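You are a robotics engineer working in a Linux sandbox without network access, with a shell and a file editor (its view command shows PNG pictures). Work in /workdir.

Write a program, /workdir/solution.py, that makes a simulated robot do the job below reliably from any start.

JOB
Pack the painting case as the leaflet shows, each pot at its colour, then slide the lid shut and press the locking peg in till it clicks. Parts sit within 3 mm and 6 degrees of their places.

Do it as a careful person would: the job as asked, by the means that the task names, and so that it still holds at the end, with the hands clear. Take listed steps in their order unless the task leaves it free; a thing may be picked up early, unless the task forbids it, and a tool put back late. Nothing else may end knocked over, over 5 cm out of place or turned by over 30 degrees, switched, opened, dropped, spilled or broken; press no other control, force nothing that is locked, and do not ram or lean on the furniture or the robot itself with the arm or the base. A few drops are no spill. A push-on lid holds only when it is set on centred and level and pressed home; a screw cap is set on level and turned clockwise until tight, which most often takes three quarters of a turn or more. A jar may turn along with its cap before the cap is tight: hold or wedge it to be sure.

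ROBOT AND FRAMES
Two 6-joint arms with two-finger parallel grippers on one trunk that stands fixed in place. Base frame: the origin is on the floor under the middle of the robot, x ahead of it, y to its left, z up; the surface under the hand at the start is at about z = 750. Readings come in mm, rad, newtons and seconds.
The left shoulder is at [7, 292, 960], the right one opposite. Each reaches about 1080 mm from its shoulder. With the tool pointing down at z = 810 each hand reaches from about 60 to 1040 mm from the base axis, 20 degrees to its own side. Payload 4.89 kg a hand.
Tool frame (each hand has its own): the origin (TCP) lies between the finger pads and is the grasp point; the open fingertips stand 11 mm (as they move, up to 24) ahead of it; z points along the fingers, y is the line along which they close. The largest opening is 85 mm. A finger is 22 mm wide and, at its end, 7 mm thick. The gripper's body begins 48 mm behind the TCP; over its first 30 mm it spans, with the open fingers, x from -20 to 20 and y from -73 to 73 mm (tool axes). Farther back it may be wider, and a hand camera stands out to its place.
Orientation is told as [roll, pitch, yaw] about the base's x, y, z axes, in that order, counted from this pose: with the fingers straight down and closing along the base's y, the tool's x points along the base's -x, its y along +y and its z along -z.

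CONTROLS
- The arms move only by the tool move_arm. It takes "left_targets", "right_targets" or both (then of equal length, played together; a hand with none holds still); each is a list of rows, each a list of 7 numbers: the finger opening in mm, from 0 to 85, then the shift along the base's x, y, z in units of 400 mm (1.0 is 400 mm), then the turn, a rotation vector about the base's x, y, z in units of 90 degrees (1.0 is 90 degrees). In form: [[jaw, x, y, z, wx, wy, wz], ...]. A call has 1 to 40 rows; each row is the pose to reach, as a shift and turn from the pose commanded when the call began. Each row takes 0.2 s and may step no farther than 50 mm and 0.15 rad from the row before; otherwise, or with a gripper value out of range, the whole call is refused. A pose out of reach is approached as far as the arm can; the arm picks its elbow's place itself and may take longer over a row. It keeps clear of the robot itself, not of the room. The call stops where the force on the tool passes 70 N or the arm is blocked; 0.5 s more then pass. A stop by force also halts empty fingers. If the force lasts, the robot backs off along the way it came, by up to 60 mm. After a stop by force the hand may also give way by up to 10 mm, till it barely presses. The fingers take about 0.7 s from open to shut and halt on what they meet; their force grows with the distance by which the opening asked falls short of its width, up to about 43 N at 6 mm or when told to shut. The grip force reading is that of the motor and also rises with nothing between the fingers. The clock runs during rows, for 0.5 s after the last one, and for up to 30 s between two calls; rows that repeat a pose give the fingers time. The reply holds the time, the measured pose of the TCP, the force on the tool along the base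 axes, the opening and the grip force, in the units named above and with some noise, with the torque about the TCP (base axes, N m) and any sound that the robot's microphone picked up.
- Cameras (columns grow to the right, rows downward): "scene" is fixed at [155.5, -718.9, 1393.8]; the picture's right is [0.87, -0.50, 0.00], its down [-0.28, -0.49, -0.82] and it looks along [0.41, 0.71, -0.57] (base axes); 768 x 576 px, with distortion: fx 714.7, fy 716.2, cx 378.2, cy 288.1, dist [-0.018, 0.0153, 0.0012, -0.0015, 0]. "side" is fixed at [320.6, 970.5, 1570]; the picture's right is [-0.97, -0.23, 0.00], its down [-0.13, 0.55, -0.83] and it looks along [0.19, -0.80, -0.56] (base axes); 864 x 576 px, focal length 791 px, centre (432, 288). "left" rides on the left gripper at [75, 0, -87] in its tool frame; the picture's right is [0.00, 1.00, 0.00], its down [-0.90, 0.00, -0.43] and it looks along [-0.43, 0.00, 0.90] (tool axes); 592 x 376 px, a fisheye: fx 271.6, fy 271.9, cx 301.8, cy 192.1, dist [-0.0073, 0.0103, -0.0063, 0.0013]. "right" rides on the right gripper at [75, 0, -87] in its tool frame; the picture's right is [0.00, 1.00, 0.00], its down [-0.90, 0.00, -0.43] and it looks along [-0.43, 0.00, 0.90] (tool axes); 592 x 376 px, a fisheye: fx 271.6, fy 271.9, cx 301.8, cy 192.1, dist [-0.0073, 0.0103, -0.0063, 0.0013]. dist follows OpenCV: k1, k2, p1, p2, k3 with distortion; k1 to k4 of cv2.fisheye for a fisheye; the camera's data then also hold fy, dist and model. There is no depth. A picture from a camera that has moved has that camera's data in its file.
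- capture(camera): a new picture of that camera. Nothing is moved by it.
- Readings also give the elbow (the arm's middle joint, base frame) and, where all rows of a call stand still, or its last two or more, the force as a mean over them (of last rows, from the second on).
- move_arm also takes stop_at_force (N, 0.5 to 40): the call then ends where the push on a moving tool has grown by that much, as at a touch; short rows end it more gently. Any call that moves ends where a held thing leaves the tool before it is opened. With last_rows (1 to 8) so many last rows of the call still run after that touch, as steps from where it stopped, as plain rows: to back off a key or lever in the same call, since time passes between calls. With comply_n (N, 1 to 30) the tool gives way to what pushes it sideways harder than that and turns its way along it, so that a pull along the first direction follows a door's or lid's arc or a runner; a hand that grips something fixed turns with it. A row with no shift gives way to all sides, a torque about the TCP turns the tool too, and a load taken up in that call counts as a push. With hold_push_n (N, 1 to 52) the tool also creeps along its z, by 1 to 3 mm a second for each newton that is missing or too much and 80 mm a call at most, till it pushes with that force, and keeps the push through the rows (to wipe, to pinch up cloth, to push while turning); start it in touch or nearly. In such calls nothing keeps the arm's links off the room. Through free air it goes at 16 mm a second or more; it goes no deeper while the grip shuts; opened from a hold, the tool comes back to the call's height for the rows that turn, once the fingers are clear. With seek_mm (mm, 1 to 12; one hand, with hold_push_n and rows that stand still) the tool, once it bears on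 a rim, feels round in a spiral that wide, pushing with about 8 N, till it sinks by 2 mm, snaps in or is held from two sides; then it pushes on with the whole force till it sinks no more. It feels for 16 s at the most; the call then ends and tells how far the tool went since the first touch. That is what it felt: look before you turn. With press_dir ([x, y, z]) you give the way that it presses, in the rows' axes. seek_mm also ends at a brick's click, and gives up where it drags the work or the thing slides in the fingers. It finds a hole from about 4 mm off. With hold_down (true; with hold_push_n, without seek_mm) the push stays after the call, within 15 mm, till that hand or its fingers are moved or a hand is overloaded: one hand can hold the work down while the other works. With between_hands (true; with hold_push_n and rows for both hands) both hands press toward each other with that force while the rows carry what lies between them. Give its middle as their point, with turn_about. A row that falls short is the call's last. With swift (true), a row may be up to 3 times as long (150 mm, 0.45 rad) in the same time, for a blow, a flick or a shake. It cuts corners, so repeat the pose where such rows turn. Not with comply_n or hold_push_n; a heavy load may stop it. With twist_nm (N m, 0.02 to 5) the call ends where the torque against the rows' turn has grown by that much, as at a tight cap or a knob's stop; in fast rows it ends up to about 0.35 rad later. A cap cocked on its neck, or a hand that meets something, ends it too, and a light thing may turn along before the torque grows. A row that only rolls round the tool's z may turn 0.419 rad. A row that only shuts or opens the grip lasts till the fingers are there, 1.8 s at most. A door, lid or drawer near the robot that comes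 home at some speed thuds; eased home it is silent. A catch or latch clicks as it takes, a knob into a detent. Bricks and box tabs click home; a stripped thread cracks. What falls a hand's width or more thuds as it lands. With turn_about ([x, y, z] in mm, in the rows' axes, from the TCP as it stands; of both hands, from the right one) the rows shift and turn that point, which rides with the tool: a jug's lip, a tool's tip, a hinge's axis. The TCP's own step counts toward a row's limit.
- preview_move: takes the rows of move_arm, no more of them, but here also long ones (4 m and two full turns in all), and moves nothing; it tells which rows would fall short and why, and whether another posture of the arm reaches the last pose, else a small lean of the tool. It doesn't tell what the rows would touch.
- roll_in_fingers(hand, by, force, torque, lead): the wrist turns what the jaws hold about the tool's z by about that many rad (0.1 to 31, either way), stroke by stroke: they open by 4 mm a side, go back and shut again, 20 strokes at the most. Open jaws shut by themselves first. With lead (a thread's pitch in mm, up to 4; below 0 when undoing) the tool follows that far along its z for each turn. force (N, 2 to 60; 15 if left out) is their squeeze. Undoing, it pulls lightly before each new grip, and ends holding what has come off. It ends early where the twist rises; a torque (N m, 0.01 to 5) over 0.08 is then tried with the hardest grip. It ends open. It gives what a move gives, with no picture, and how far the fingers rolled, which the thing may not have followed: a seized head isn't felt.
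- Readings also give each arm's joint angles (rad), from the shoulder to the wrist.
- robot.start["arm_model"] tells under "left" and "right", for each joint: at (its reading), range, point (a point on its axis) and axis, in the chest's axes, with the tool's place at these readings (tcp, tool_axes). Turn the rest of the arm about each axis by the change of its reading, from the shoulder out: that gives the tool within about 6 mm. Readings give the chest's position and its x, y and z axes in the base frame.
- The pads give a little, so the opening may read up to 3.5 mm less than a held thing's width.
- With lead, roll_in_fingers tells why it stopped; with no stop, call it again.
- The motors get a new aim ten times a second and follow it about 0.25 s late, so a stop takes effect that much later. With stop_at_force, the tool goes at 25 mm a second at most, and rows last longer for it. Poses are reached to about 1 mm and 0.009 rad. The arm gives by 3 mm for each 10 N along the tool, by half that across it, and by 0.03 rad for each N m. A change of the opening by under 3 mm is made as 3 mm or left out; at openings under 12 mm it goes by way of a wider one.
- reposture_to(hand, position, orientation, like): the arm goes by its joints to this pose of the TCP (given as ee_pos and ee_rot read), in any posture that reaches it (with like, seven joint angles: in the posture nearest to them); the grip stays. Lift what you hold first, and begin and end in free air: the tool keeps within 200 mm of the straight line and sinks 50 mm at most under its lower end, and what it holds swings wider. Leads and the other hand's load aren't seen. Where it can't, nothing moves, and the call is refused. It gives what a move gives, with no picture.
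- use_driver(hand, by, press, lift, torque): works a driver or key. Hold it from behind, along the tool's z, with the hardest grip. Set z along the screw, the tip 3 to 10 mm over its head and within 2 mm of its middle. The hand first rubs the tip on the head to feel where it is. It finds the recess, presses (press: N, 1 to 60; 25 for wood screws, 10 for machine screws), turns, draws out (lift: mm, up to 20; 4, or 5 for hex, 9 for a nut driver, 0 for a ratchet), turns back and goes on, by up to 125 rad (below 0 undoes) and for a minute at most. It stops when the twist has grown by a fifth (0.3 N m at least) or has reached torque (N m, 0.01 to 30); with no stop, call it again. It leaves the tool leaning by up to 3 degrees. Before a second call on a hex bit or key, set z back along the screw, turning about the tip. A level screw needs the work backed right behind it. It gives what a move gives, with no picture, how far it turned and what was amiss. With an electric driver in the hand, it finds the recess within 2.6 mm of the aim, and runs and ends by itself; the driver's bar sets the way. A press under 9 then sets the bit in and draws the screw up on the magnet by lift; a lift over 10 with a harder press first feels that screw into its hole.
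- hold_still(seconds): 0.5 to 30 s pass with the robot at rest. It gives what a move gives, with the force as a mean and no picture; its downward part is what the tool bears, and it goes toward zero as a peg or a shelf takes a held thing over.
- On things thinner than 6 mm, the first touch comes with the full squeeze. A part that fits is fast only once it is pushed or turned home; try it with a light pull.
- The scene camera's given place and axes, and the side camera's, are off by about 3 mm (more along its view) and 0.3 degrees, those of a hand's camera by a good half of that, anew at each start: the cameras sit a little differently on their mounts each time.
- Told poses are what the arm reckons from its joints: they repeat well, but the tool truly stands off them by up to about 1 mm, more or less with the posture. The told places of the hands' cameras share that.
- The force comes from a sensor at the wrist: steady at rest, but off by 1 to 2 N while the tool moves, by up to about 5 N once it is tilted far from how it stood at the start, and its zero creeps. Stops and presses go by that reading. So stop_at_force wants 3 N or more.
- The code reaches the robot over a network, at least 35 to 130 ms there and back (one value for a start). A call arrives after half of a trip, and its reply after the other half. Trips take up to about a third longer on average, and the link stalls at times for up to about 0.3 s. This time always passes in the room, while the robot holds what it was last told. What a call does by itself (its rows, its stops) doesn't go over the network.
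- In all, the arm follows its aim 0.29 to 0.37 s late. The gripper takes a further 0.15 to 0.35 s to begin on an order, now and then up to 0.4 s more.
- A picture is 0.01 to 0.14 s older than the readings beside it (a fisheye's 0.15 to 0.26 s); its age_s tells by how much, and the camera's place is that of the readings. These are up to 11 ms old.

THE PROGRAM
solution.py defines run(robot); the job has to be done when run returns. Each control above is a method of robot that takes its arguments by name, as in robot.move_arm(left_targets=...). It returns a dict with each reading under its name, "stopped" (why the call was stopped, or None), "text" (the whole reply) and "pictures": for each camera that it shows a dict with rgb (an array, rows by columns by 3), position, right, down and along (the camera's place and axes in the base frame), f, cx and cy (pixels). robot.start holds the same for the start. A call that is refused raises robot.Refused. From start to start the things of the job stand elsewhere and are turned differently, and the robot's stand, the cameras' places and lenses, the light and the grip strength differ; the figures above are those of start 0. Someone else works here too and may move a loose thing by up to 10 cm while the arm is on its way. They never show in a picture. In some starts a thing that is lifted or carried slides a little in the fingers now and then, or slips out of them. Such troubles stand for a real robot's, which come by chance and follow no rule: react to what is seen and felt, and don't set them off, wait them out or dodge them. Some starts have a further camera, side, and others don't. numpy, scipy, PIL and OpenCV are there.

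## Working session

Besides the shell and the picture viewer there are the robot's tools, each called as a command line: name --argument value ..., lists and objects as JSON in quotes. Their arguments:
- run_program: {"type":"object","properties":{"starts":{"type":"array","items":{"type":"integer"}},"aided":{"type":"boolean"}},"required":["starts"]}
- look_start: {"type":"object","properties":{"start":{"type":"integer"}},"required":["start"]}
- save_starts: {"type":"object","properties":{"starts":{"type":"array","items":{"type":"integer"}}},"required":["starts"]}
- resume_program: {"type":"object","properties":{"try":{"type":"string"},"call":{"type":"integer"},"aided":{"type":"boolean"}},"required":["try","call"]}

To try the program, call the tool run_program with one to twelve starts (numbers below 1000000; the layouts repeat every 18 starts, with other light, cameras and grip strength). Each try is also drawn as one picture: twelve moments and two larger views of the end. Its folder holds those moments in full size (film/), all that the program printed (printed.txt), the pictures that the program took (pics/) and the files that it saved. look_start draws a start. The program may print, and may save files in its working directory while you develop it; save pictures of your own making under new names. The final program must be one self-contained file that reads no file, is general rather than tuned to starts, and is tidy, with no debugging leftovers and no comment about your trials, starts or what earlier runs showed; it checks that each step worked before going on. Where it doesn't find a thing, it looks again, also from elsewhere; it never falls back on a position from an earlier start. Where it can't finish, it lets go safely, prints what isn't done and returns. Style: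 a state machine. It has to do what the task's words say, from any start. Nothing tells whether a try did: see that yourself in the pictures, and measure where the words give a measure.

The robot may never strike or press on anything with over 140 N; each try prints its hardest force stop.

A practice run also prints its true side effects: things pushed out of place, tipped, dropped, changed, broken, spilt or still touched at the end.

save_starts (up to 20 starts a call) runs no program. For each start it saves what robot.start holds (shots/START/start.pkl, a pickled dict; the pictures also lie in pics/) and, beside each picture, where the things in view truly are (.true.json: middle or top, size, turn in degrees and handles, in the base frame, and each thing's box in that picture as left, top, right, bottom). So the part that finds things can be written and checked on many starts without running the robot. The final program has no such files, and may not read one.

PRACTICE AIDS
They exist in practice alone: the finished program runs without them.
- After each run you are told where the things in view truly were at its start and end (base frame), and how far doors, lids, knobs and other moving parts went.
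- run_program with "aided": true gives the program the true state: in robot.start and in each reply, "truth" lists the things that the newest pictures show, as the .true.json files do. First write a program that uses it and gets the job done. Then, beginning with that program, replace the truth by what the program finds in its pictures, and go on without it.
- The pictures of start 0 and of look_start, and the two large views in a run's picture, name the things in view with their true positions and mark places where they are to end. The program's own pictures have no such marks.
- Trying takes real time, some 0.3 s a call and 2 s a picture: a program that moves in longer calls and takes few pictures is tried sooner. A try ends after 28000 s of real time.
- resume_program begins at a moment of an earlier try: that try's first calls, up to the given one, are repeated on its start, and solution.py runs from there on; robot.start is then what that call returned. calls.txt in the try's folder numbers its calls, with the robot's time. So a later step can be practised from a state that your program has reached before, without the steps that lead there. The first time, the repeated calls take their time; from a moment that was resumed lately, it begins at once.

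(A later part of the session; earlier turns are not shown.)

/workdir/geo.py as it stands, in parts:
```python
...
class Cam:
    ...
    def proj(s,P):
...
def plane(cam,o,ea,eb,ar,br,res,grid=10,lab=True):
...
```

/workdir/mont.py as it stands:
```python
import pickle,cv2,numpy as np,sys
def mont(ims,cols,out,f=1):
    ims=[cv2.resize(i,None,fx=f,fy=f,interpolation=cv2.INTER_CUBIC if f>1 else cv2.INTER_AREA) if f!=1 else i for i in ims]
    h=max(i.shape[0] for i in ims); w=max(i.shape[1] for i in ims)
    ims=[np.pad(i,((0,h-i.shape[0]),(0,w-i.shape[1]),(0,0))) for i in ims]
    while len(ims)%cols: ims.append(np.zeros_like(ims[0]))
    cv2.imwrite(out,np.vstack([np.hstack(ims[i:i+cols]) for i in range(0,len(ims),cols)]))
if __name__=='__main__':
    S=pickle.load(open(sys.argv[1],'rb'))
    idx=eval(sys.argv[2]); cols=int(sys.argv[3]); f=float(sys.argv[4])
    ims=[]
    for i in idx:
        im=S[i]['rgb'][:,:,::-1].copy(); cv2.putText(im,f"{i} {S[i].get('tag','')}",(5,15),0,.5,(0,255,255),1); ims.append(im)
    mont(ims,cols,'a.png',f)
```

View /workdir/a.png

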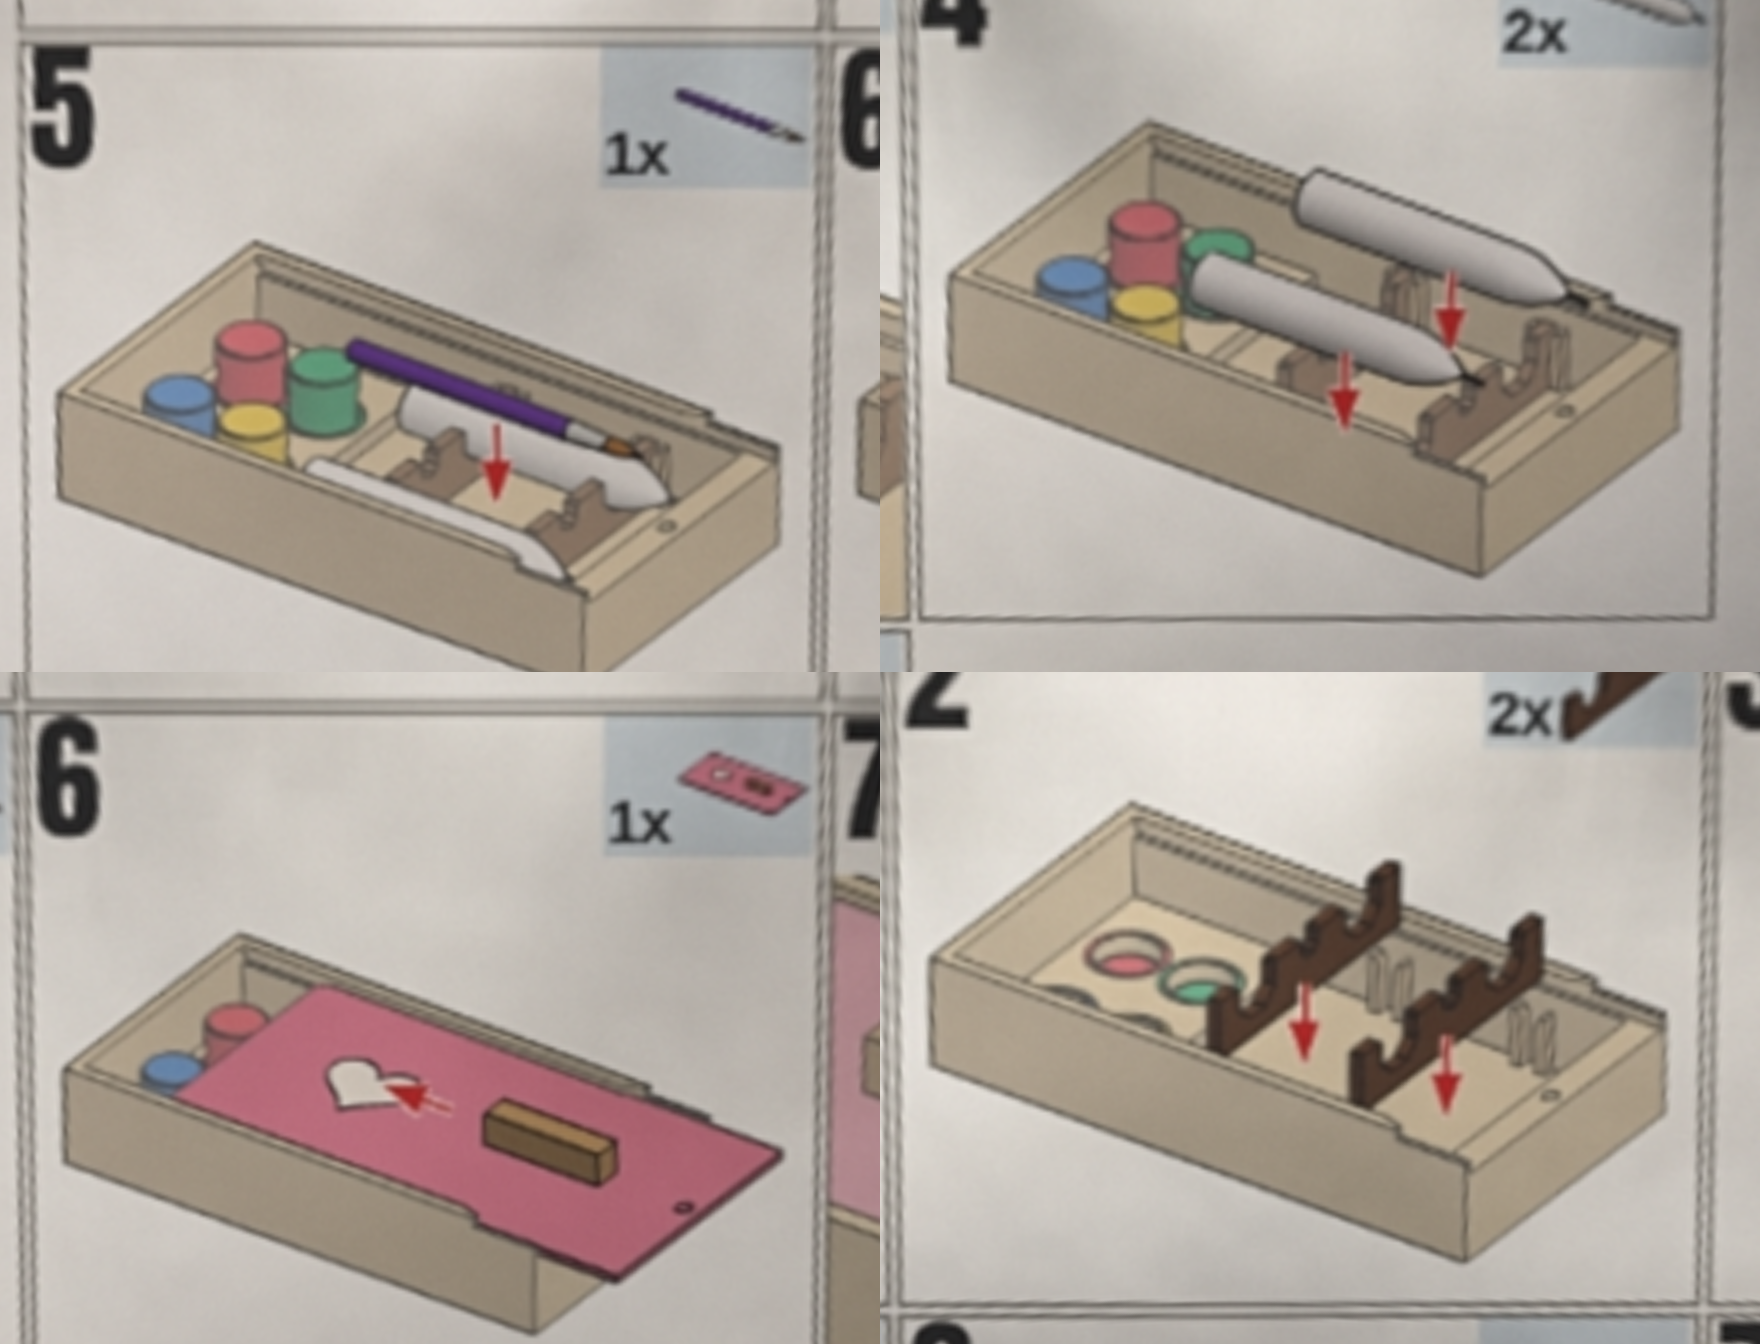

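```bash
cd /workdir && python3 -c "
import pickle,cv2
from mont import mont
S=pickle.load(open('runs/004_start5/shots.pkl','rb'))
print([(i,s['tag']) for i,s in enumerate(S)])
mont([S[i]['rgb'][20:300,100:500,::-1] for i in (31,32,34,35,37,38)],2,'a.png',2.2)
mont([S[i]['rgb'][20:300,100:500,::-1] for i in (39,40,41,42)],2,'b.png',2.2)
"
```

```text
[(0, 'leaf'), (1, 'leaf'), (2, 'leaf'), (3, 'leaf'), (4, 'leaf'), (5, 'leaf'), (6, 'leaf'), (7, 'leaf'), (8, 'leaf'), (9, 'leaf'), (10, 'leaf'), (11, 'case0_-110'), (12, 'case0_-60'), (13, 'case0_0'), (14, 'case0_70'), (15, 'case0_110'), (16, 'case90_-110'), (17, 'case90_-60'), (18, 'case90_0'), (19, 'case90_70'), (20, 'case90_110'), (21, 'case180_-110'), (22, 'case180_-60'), (23, 'case180_0'), (24, 'case180_70'), (25, 'case180_110'), (26, 'case-90_-110'), (27, 'case-90_-60'), (28, 'case-90_0'), (29, 'case-90_70'), (30, 'case-90_110'), (31, 'entry'), (32, 'entry'), (33, 'entry'), (34, 'wall'), (35, 'wall'), (36, 'wall'), (37, 'rib'), (38, 'lid'), (39, 'peg'), (40, 'lid'), (41, 'candle'), (42, 'brush')]
```

View /workdir/a.png

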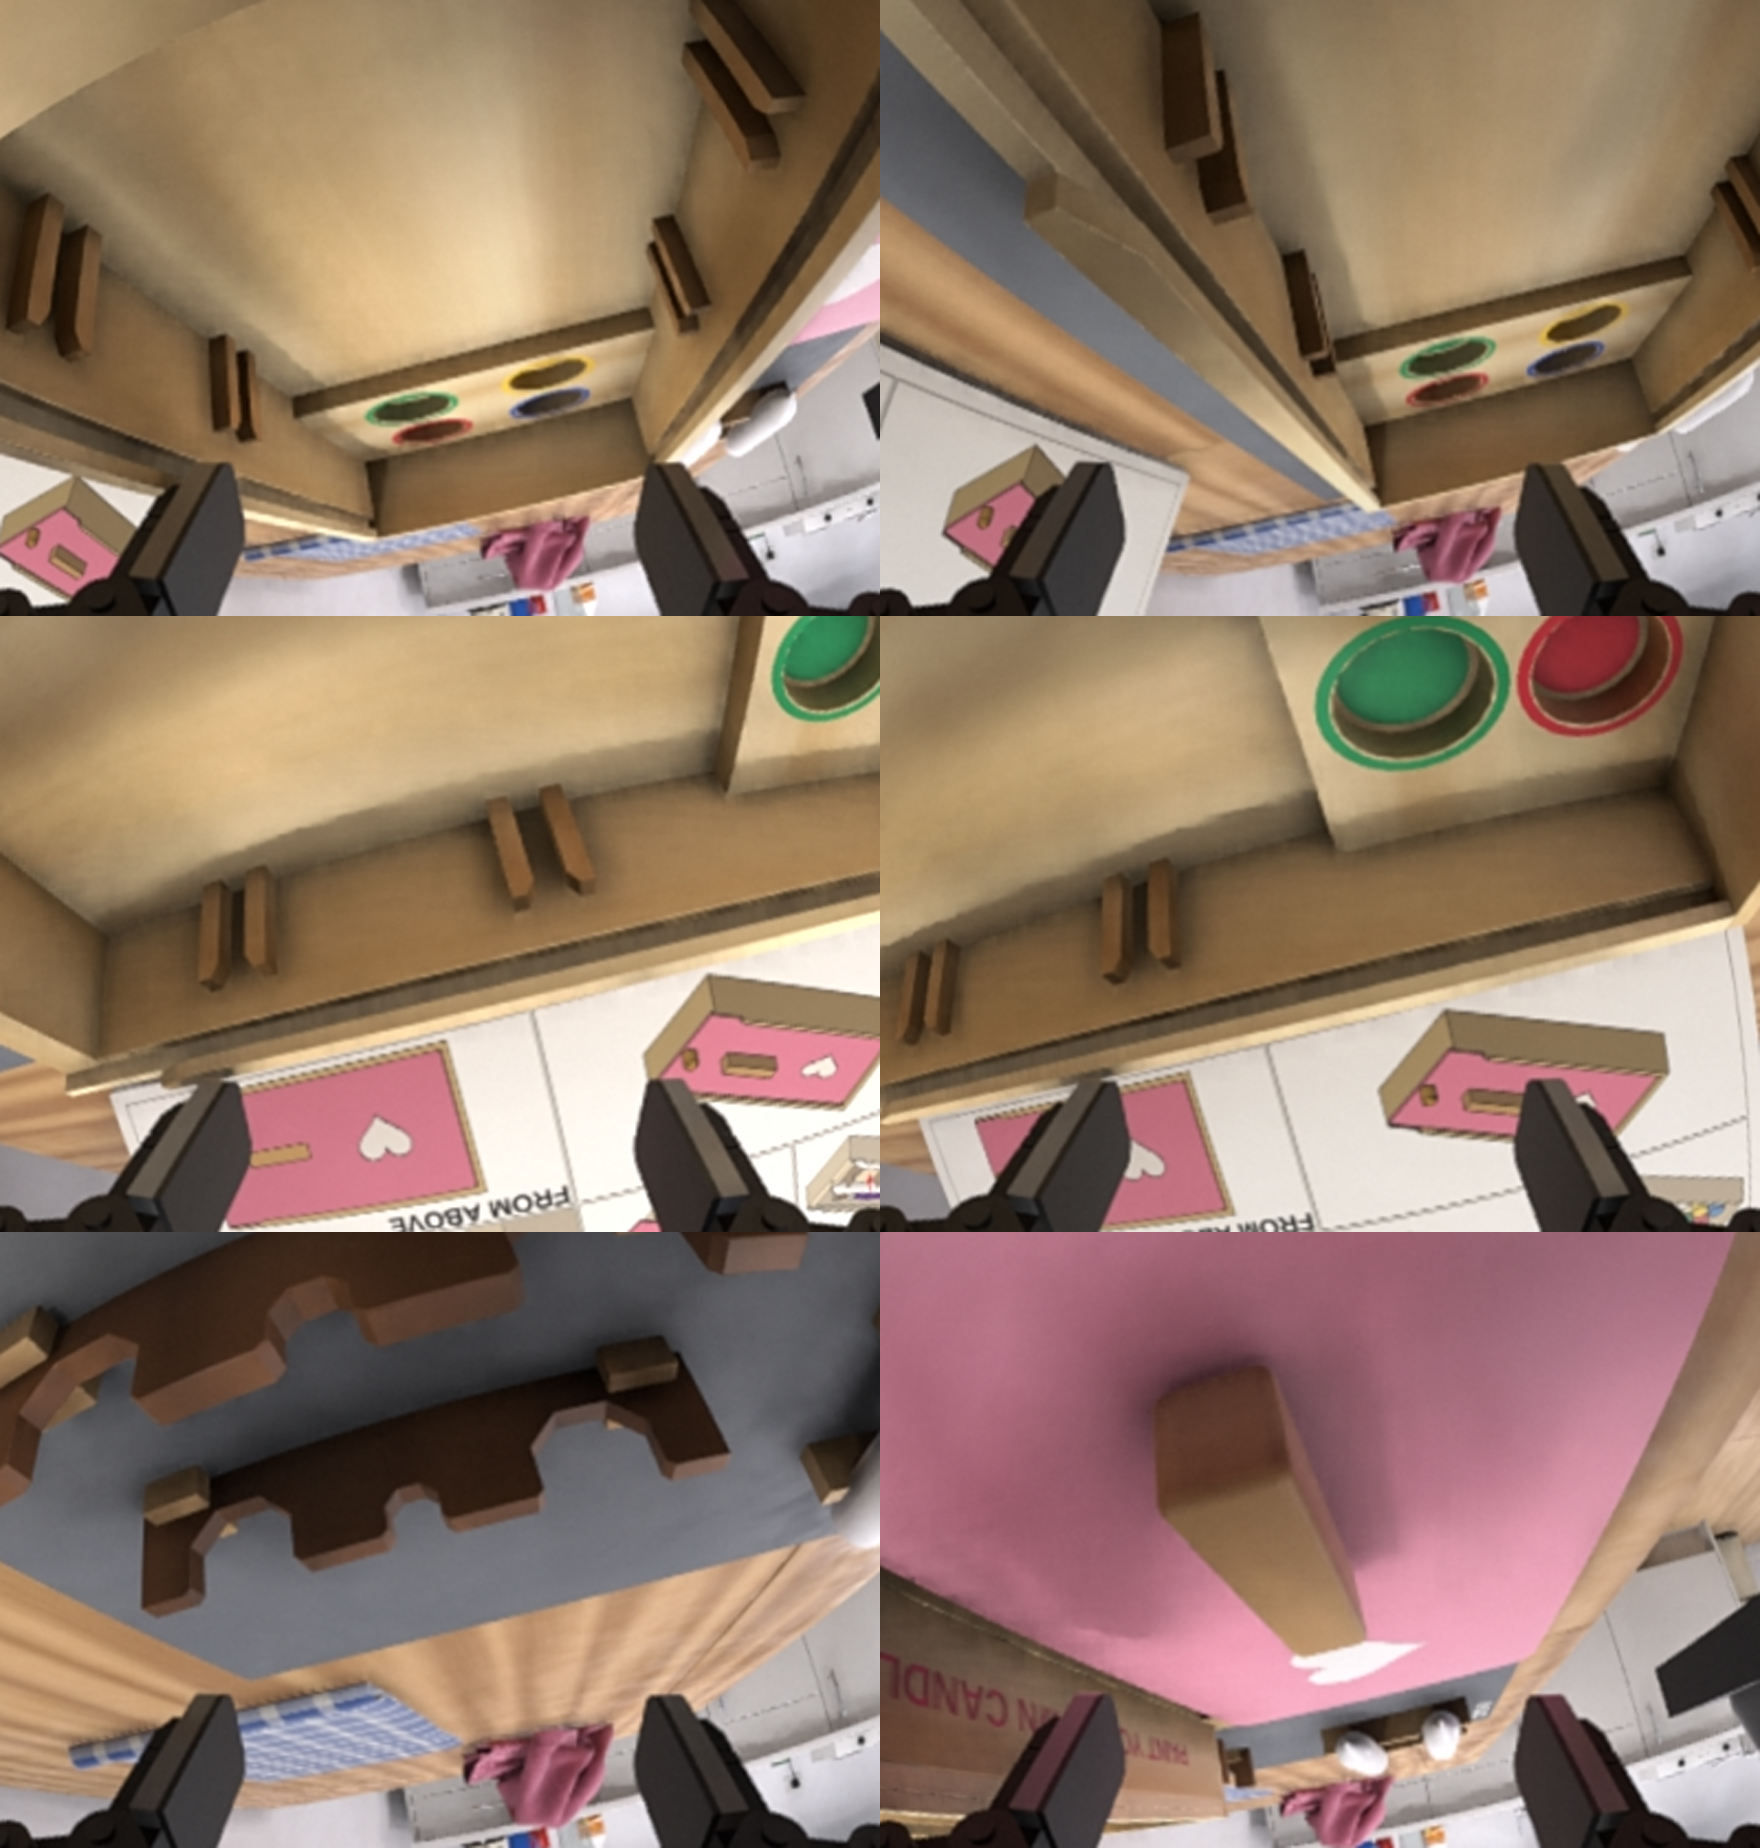

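View /workdir/b.png

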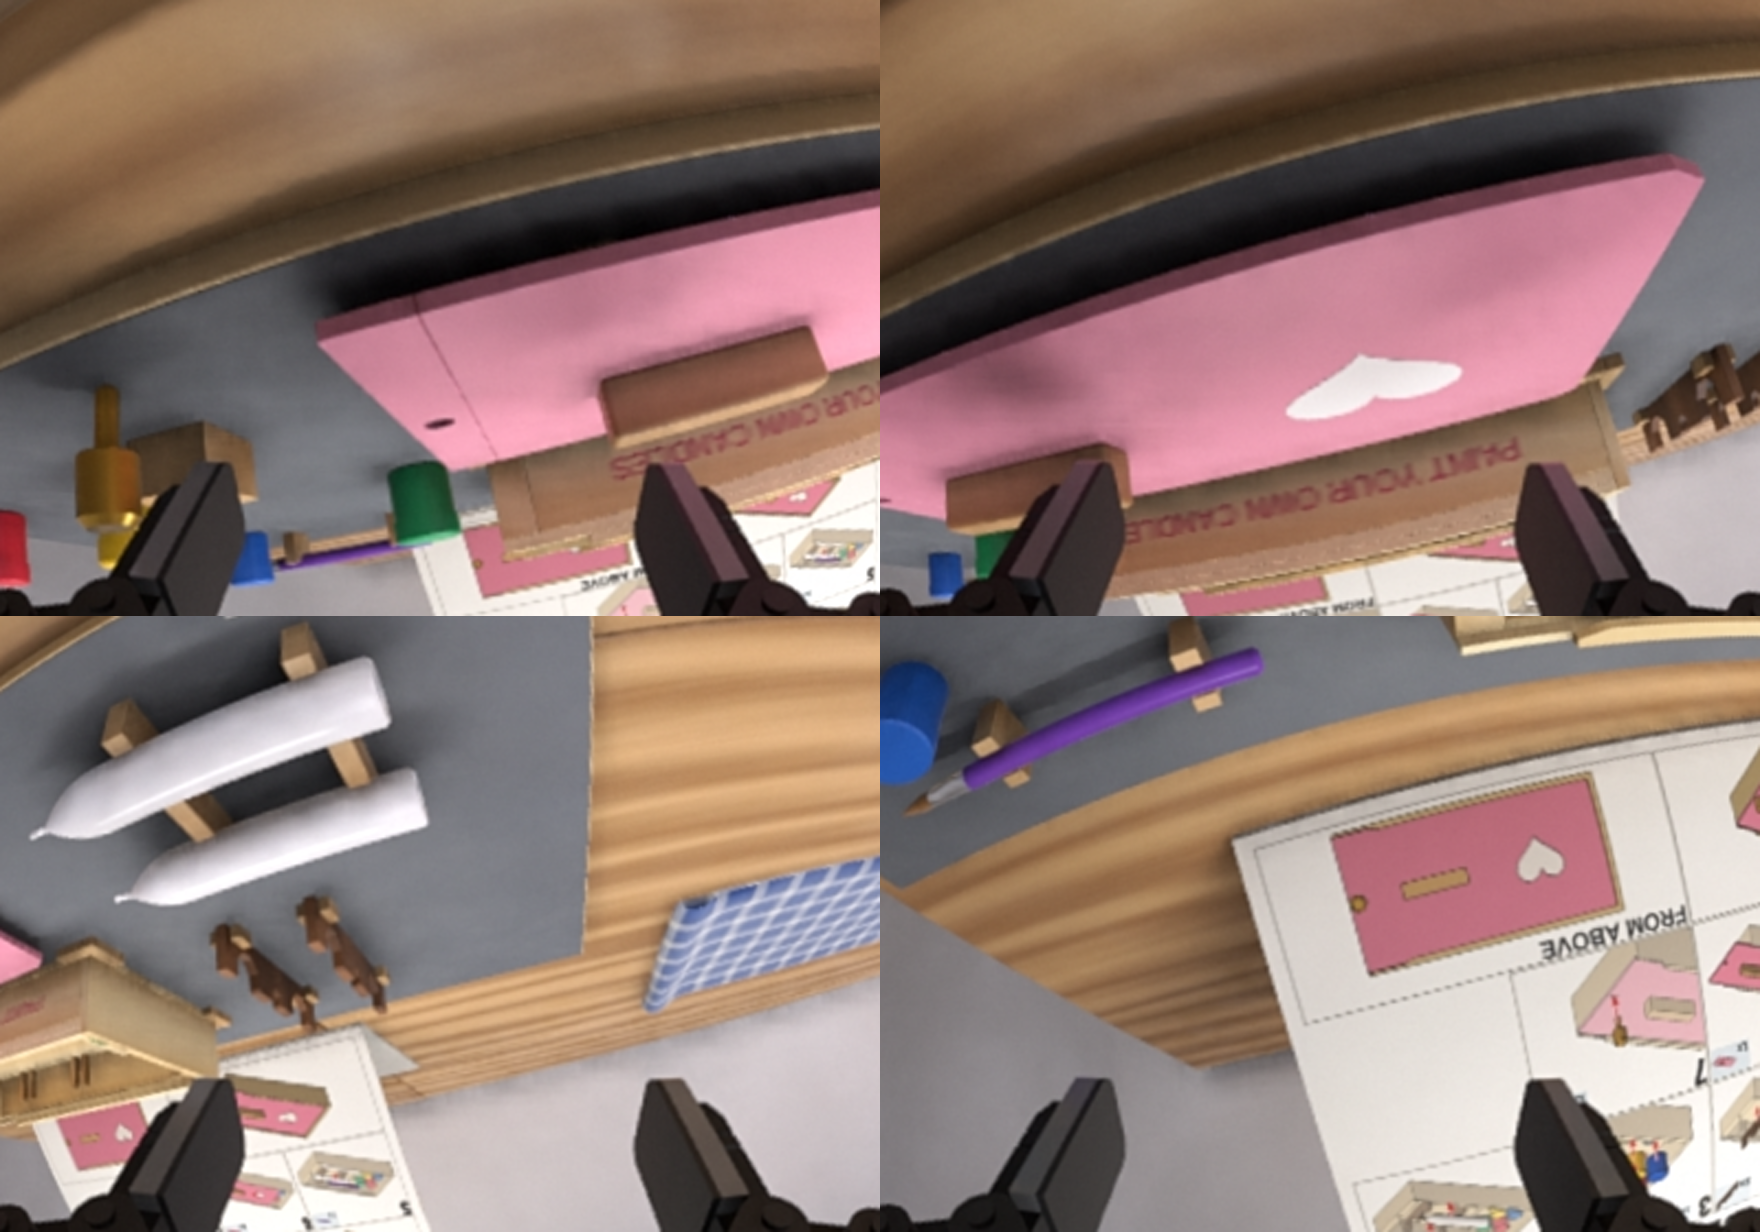

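```bash
cd /workdir && python3 -c "
import pickle,numpy as np
S=pickle.load(open('runs/004_start5/shots.pkl','rb'))
for i,s in enumerate(S): print(i,s['tag'],s['tcp'],np.round(np.degrees(s['rot']),1),np.round(s['position']-np.array([615,-19,0]),1))
"
```

```text
0 leaf [870.7, 126.4, 941.7] [  0.2 -57.9   1.2] [141.  142.8 924.7]
1 leaf [873.7, 122.0, 947.4] [  0.2 -57.9   1.2] [144.5 138.2 930.3]
2 leaf [873.6, 21.9, 941.8] [  0.3 -57.9   1.1] [144.3  38.3 925. ]
3 leaf [875.9, -77.6, 941.3] [  0.3 -57.9   1.1] [146.5 -61.4 924.3]
4 leaf [914.8, -172.3, 1003.1] [  0.3 -57.8   1.1] [ 185.5 -156.   986.1]
5 leaf [912.2, -168.1, 997.5] [  0.2 -57.9   1.1] [ 182.9 -152.   980. ]
6 leaf [912.5, -68.2, 1002.7] [  0.2 -57.9   1.2] [183.3 -52.2 985.5]
7 leaf [909.6, 31.8, 1002.8] [  0.2 -57.9   1.2] [180.1  47.9 985.3]
8 leaf [906.3, 135.8, 1002.6] [  0.2 -57.9   1.2] [177.3 151.7 985.4]
9 leaf [805.9, 85.5, 874.8] [  0.2 -57.9   1.2] [ 76.7 101.8 857.7]
10 leaf [811.1, -123.1, 875.2] [  0.3 -57.9   1.1] [  81.8 -106.8  857.9]
11 case0_-110 [670.4, -119.4, 821.4] [-0.1  0.1  0.1] [ -19.9 -100.5  908.7]
12 case0_-60 [669.9, -69.2, 821.0] [-0.1  0.1  0.1] [-20.3 -50.6 908.3]
13 case0_0 [670.4, -9.6, 821.5] [-0.1  0.1  0.1] [-20.1   9.  909. ]
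14 case0_70 [669.9, 60.7, 821.3] [-0.1  0.1  0.1] [-20.7  79.5 908.5]
15 case0_110 [670.2, 100.5, 821.3] [-0.1  0.1  0.1] [-20.3 119.3 908.9]
16 case90_-110 [609.9, -59.4, 821.2] [ 0.1  0.1 90. ] [  -5.1 -115.3  908.6]
17 case90_-60 [610.0, -9.5, 821.3] [ 0.1  0.1 90. ] [ -5.2 -65.3 908.7]
18 case90_0 [610.2, 50.6, 821.2] [-0.2 -0.1 90. ] [ -5.6  -5.9 908.5]
19 case90_70 [610.7, 120.8, 821.4] [-0.1 -0.1 89.9] [ -5.   64.3 908.4]
20 case90_110 [610.5, 160.9, 821.0] [-0.1 -0.1 90. ] [ -5.2 104.3 908. ]
21 case180_-110 [566.4, -41.4, 820.8] [ 1.000e-01 -1.000e-01  1.441e+02] [ 11.8 -66.6 907.9]
22 case180_-60 [567.0, 8.4, 821.0] [ 2.000e-01 -1.000e-01  1.441e+02] [ 12.5 -16.9 908.1]
23 case180_0 [566.6, 68.6, 821.2] [ 2.000e-01 -1.000e-01  1.441e+02] [ 12.2  43.4 908.6]
24 case180_70 [566.4, 138.5, 821.5] [ 2.000e-01 -1.000e-01  1.441e+02] [ 11.8 113.3 908.9]
25 case180_110 [566.8, 178.9, 821.5] [  0.2   0.  144.1] [ 12.3 153.5 908.8]
26 case-90_-110 [622.8, -121.8, 821.3] [ 1.000e-01  0.000e+00 -1.057e+02] [ 27.6 -30.6 908.8]
27 case-90_-60 [623.0, -71.9, 821.5] [ 1.000e-01  0.000e+00 -1.057e+02] [ 27.6  19.4 908.8]
28 case-90_0 [623.0, -11.6, 821.1] [ 1.000e-01  0.000e+00 -1.057e+02] [ 27.7  79.4 908.5]
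29 case-90_70 [622.8, 58.2, 821.3] [ 1.000e-01  0.000e+00 -1.057e+02] [ 27.3 149.1 908.6]
30 case-90_110 [623.0, 97.5, 821.4] [ 1.000e-01  0.000e+00 -1.058e+02] [ 27.6 188.6 908.7]
31 entry [623.0, -37.0, 823.5] [ 15.3 -42.9  68.4] [ -12.4 -131.2  834. ]
32 entry [678.2, -27.0, 824.3] [ 15.3 -42.9  68.3] [  42.5 -121.2  834.7]
33 entry [568.0, -27.3, 823.6] [ 15.3 -42.9  68.3] [ -67.6 -121.5  834.2]
34 wall [686.7, -53.2, 827.9] [ 12.  -38.7 -19.6] [-40.6 -13.9 847.4]
35 wall [686.6, 7.3, 827.8] [ 12.  -38.6 -19.8] [-40.4  46.8 847.6]
36 wall [686.6, 127.1, 827.7] [ 11.9 -38.7 -19.7] [-40.1 166.7 847.4]
37 rib [637.6, 243.0, 823.6] [ 15.2 -43.1  68.3] [  1.7 149.  833.7]
38 lid [478.0, -37.1, 805.7] [ 15.2 -43.1  68.3] [-157.6 -131.1  815.7]
39 peg [437.9, -145.4, 800.9] [ 15.1 -42.9 -21.5] [-290.7 -106.4  811.8]
40 lid [447.1, 8.1, 805.5] [ 15.1 -42.9 -21.5] [-281.2   46.9  816.2]
41 candle [447.6, 288.4, 901.2] [ 15.  -42.9 -21.4] [-280.7  327.3  912.1]
42 brush [688.2, -203.9, 912.0] [ 15.1 -42.9 -21.5] [ -40.2 -165.1  922.7]
```

```bash
cd /workdir && cat > fit0.py <<'E'
from geo import *
from scipy.optimize import least_squares
from scipy.ndimage import map_coordinates, gaussian_filter
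import sys
run=sys.argv[1]; idx=eval(sys.argv[2])
S=pickle.load(open(run+'/shots.pkl','rb')); S=[S[i] for i in idx]
O=np.array([615,-19,0.])
def chroma(rgb):
    x=np.log(rgb.astype(np.float32)+8); return x
ang=np.linspace(0,2*np.pi,48,endpoint=False)
cs=np.stack([np.cos(ang),np.sin(ang),0*ang],1)
# params: 4 rings xy, z, r, hole xyz, r
x0=np.array([-24,61,-24,95,24,61,24,95,771.5,16.3, 0,-117,798,3.2, 0,0,0,0,0,0.])
W=[np.array([1,0,-1.]),np.array([-1,0,1.]),np.array([-1,1,0.]),np.array([1,-1,0.]),np.array([-1,-1,-1.])/3]
def pts(x,k):
    if k<4: c=O+[x[2*k],x[2*k+1],x[8]]; r=x[9]
    else: c=O+x[10:13]; r=x[13]
    return c+r*cs, c+(r+.1)*cs
def corr(x): return np.r_[x[14:17],x[17:20]/200]
def meas(x,rad):
    M=[]
    for j,s in enumerate(S):
        c=Cam(s,corr(x)); im=s['rgb'].astype(np.float32)
        for k in range(5):
            P,P2=pts(x,k); uv=c.proj(P); 
            if uv[:,1].max()>225 or uv[:,1].min()<6 or np.abs(uv[:,0]-300).max()>230: continue
            t=np.roll(uv,-1,0)-np.roll(uv,1,0); n=np.stack([t[:,1],-t[:,0]],1); n/=np.linalg.norm(n,axis=1)[:,None]
            n*=np.sign(((c.proj(P2)-uv)*n).sum(1))[:,None]
            f=gaussian_filter(im@W[k],.6)
            d=np.arange(-rad,rad+.01,.25); q=uv[:,None]+d[None,:,None]*n[:,None]
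            pr=map_coordinates(f,[q[...,1],q[...,0]],order=3); g=-np.gradient(pr,axis=1)
            i=np.clip(g.argmax(1),1,len(d)-2); a,b,e=[g[np.arange(len(i)),i+o] for o in(-1,0,1)]
            off=d[i]+.25*np.clip(.5*(a-e)/np.minimum(a-2*b+e,-1e-6),-1,1)
            M.append((j,k,uv+off[:,None]*n,n))
    return M
def res(x,M):
    C=[Cam(s,corr(x)) for s in S]
    return np.concatenate([((C[j].proj(pts(x,k)[0])-q)*n).sum(1) for j,k,q,n in M]+[x[14:17]/1.7,x[17:20]/.6])
x=x0
for rad in (5,4,3,2,2):
    M=meas(x,rad); r=least_squares(res,x,args=(M,),loss='soft_l1',f_scale=.4); x=r.x
print(np.round(x,2), r.fun.std())
C=[Cam(s,corr(x)) for s in S]
for j in range(len(S)):
    o=f"{idx[j]} {S[j]['tag']}: "
    for jj,k,q,n in M:
        if jj==j:
            e=((C[j].proj(pts(x,k)[0])-q)*n).sum(1); t=np.linalg.lstsq(np.c_[n,np.ones(len(n))],e,rcond=None)[0]; o+=f"{k}:{np.round(t,2)} "
    print(o)
np.save(run+'/corr.npy',corr(x))
E
python3 fit0.py runs/004_start5 "list(range(11,31))"; python3 fit0.py runs/002_start5 "list(range(6,18))"
```

```text
[-2.4790e+01  6.2130e+01 -2.4830e+01  9.6040e+01  2.3140e+01  6.2170e+01
  2.3110e+01  9.6080e+01  7.7246e+02  1.6350e+01 -5.8000e-01 -1.1665e+02
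  7.9815e+02  3.3600e+00  1.4200e+00  5.4000e-01 -5.9000e-01 -4.7000e-01
 -7.0000e-02 -6.4000e-01] 0.4112460504229807
11 case0_-110: 4:[-0.23 -0.08  0.02] 
12 case0_-60: 0:[ 0.06  0.07 -0.25] 2:[ 0.13  0.09 -0.13] 4:[-0.08  0.08  0.  ] 
13 case0_0: 0:[-0.16 -0.04 -0.16] 1:[-0.05  0.01 -0.09] 2:[-0.11 -0.05 -0.02] 3:[-0.    0.04 -0.12] 
14 case0_70: 0:[-0.4   0.04 -0.05] 1:[-0.21  0.04  0.04] 2:[-0.2   0.16  0.12] 3:[-0.09  0.15  0.02] 
15 case0_110: 0:[-0.17 -0.12 -0.13] 1:[-0.04 -0.14  0.  ] 2:[-0.06 -0.12 -0.02] 3:[ 0.08 -0.08  0.  ] 
16 case90_-110: 4:[0.39 0.33 0.04] 
17 case90_-60: 
18 case90_0: 0:[-0.06  0.07 -0.28] 2:[ 0.06  0.2  -0.04] 
19 case90_70: 0:[ 0.29 -0.11 -0.11] 1:[ 0.29  0.11 -0.03] 2:[ 0.25 -0.07  0.14] 3:[ 0.24  0.11 -0.02] 
20 case90_110: 1:[ 0.17 -0.02  0.05] 3:[0.   0.06 0.04] 
21 case180_-110: 2:[-0.02 -0.44 -0.14] 4:[-0.27 -0.35 -0.06] 
22 case180_-60: 2:[-0.29  0.08 -0.06] 3:[-0.27  0.07 -0.22] 
23 case180_0: 0:[ 0.17 -0.02 -0.17] 1:[ 0.04 -0.03 -0.09] 2:[ 0.03 -0.04  0.11] 3:[-0.03  0.03 -0.02] 
24 case180_70: 0:[ 0.17 -0.31 -0.11] 1:[ 0.01 -0.22 -0.03] 
25 case180_110: 0:[-0.03 -0.19 -0.16] 1:[-0.95  0.32  0.44] 
26 case-90_-110: 
27 case-90_-60: 
28 case-90_0: 0:[ 0.24  0.32 -0.18] 1:[ 0.1   0.15 -0.05] 2:[0.03 0.28 0.15] 3:[-0.02  0.13  0.04] 
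29 case-90_70: 1:[-0.1  -0.91  0.22] 3:[ 0.01 -0.4   0.09] 
30 case-90_110: 
[-2.4630e+01  6.1060e+01 -2.4710e+01  9.4850e+01  2.3250e+01  6.1000e+01
  2.3060e+01  9.4800e+01  7.7319e+02  1.6390e+01 -6.0000e-01 -1.1766e+02
  7.9853e+02  3.1400e+00  3.0000e-02  2.2000e-01  1.4000e-01  3.6000e-01
 -3.3000e-01 -1.0000e-02] 0.466674862587095
6 case0_-100: 0:[ 0.12  0.3  -0.36] 4:[-0.04  0.17 -0.05] 
7 case0_-40: 0:[-0.24 -0.21 -0.26] 1:[-0.08 -0.26 -0.17] 4:[-0.22 -0.15  0.03] 
8 case0_20: 0:[-0.3  -0.29 -0.13] 1:[-0.11 -0.41 -0.03] 4:[-0.31 -0.45  0.14] 
9 case0_80: 0:[-0.3   0.34 -0.09] 1:[-0.1   0.29 -0.02] 
10 case90_-100: 4:[-0.15 -0.23 -0.05] 
11 case90_-40: 4:[-0.06  0.67 -0.02] 
12 case90_20: 
13 case90_80: 0:[ 0.27  0.   -0.21] 2:[0.25 0.06 0.05] 
14 case-90_-100: 
15 case-90_-40: 
16 case-90_20: 0:[ 0.16  0.14 -0.08] 1:[-0.05 -0.14  0.07] 2:[0.24 0.16 0.1 ] 3:[-0.11 -0.07  0.1 ] 
17 case-90_80: 1:[ 0.31 -0.41  0.28] 3:[ 0.18 -0.06  0.16] 
```

```bash
cd /workdir && cat > m1.py <<'E'
from geo import *
from mont import mont
S=pickle.load(open('runs/004_start5/shots.pkl','rb')); cr=np.load('runs/004_start5/corr.npy')
C=[Cam(s,cr) for s in S]
O=np.array([614.2,-18.65,0])
X=np.array([1.,0,0]);Y=np.array([0,1.,0]);Z=np.array([0,0,1.])
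E
python3 -c "
from m1 import *
ims=[plane(C[34],O+[54.5,0,0],Y,Z,(-130,20),(755,812),11,grid=5),plane(C[34],O+[60,0,0],Y,Z,(-130,20),(755,812),11,grid=5),plane(C[35],O+[60,0,0],Y,Z,(-20,130),(755,812),11,grid=5)]
mont(ims,1,'a.png')
"
```

```text
(no output)
```

View /workdir/a.png

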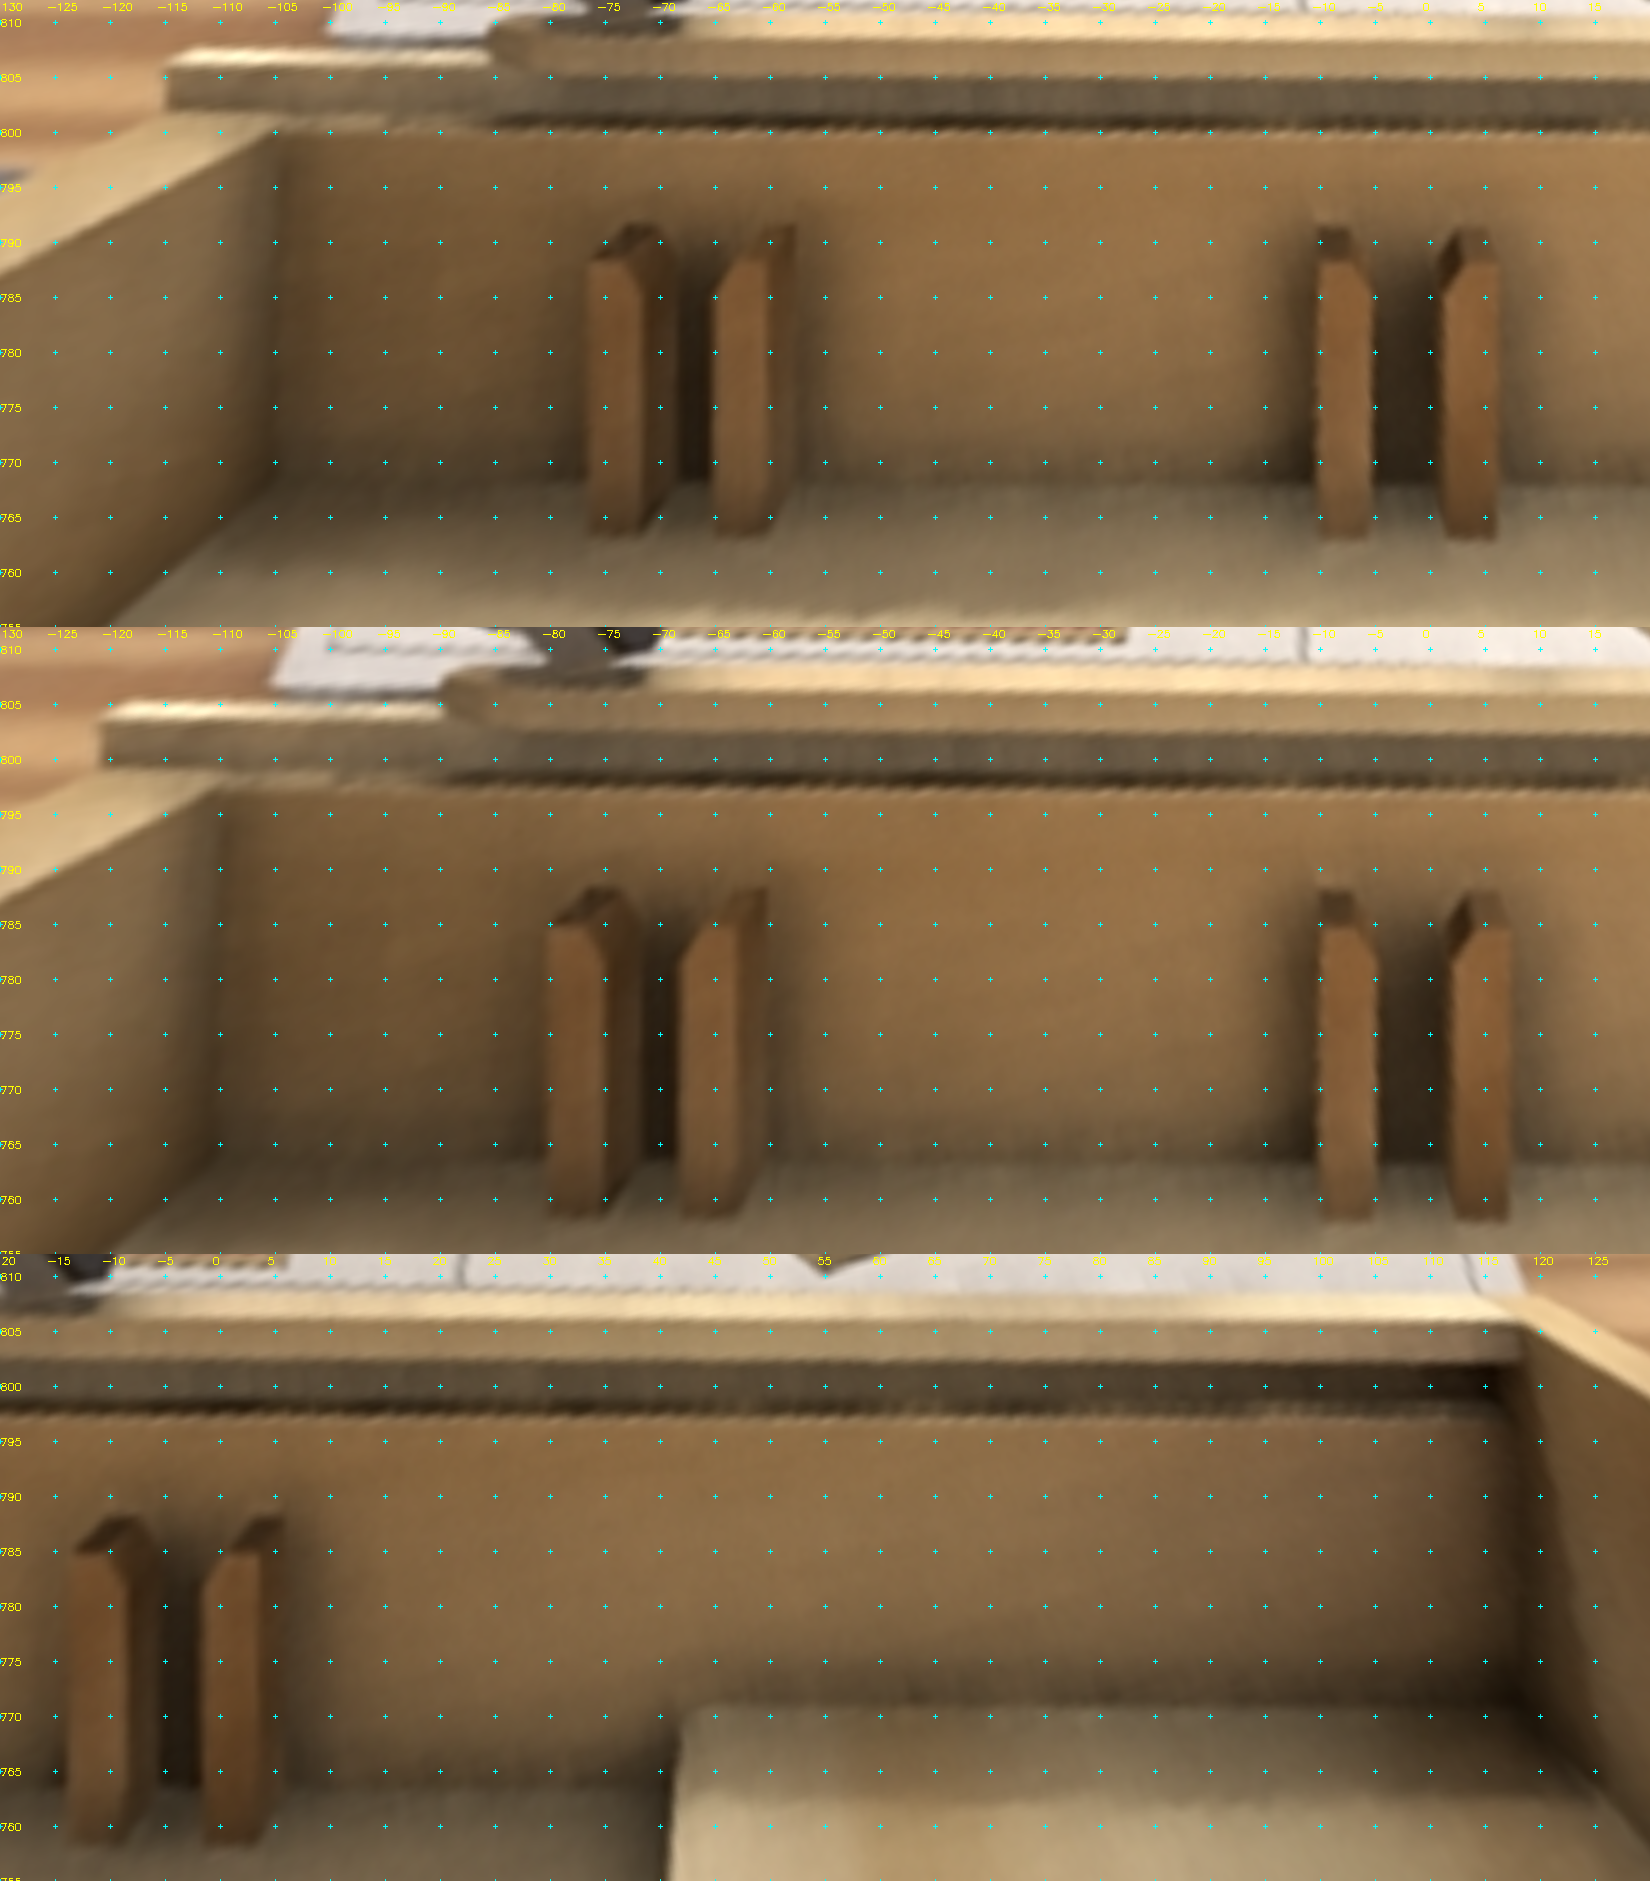

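```bash
cd /workdir && python3 -c "
from m1 import *
ims=[plane(C[i],O+[0,0,z],Y,-X,r,(-72,72),6,grid=5) for i,z,r in ((16,798,(-130,-55)),(16,803,(-130,-55)),(17,789,(-100,-25)),(18,789,(-40,35)))]
mont(ims,4,'a.png')
ims=[plane(C[i],O+[0,0,z],Y,-X,r,(-72,72),6,grid=5) for i,z,r in ((19,772.4,(35,130)),(19,764,(35,130)),(20,807,(35,130)))]
mont(ims,3,'b.png')
"
```

```text
(no output)
```

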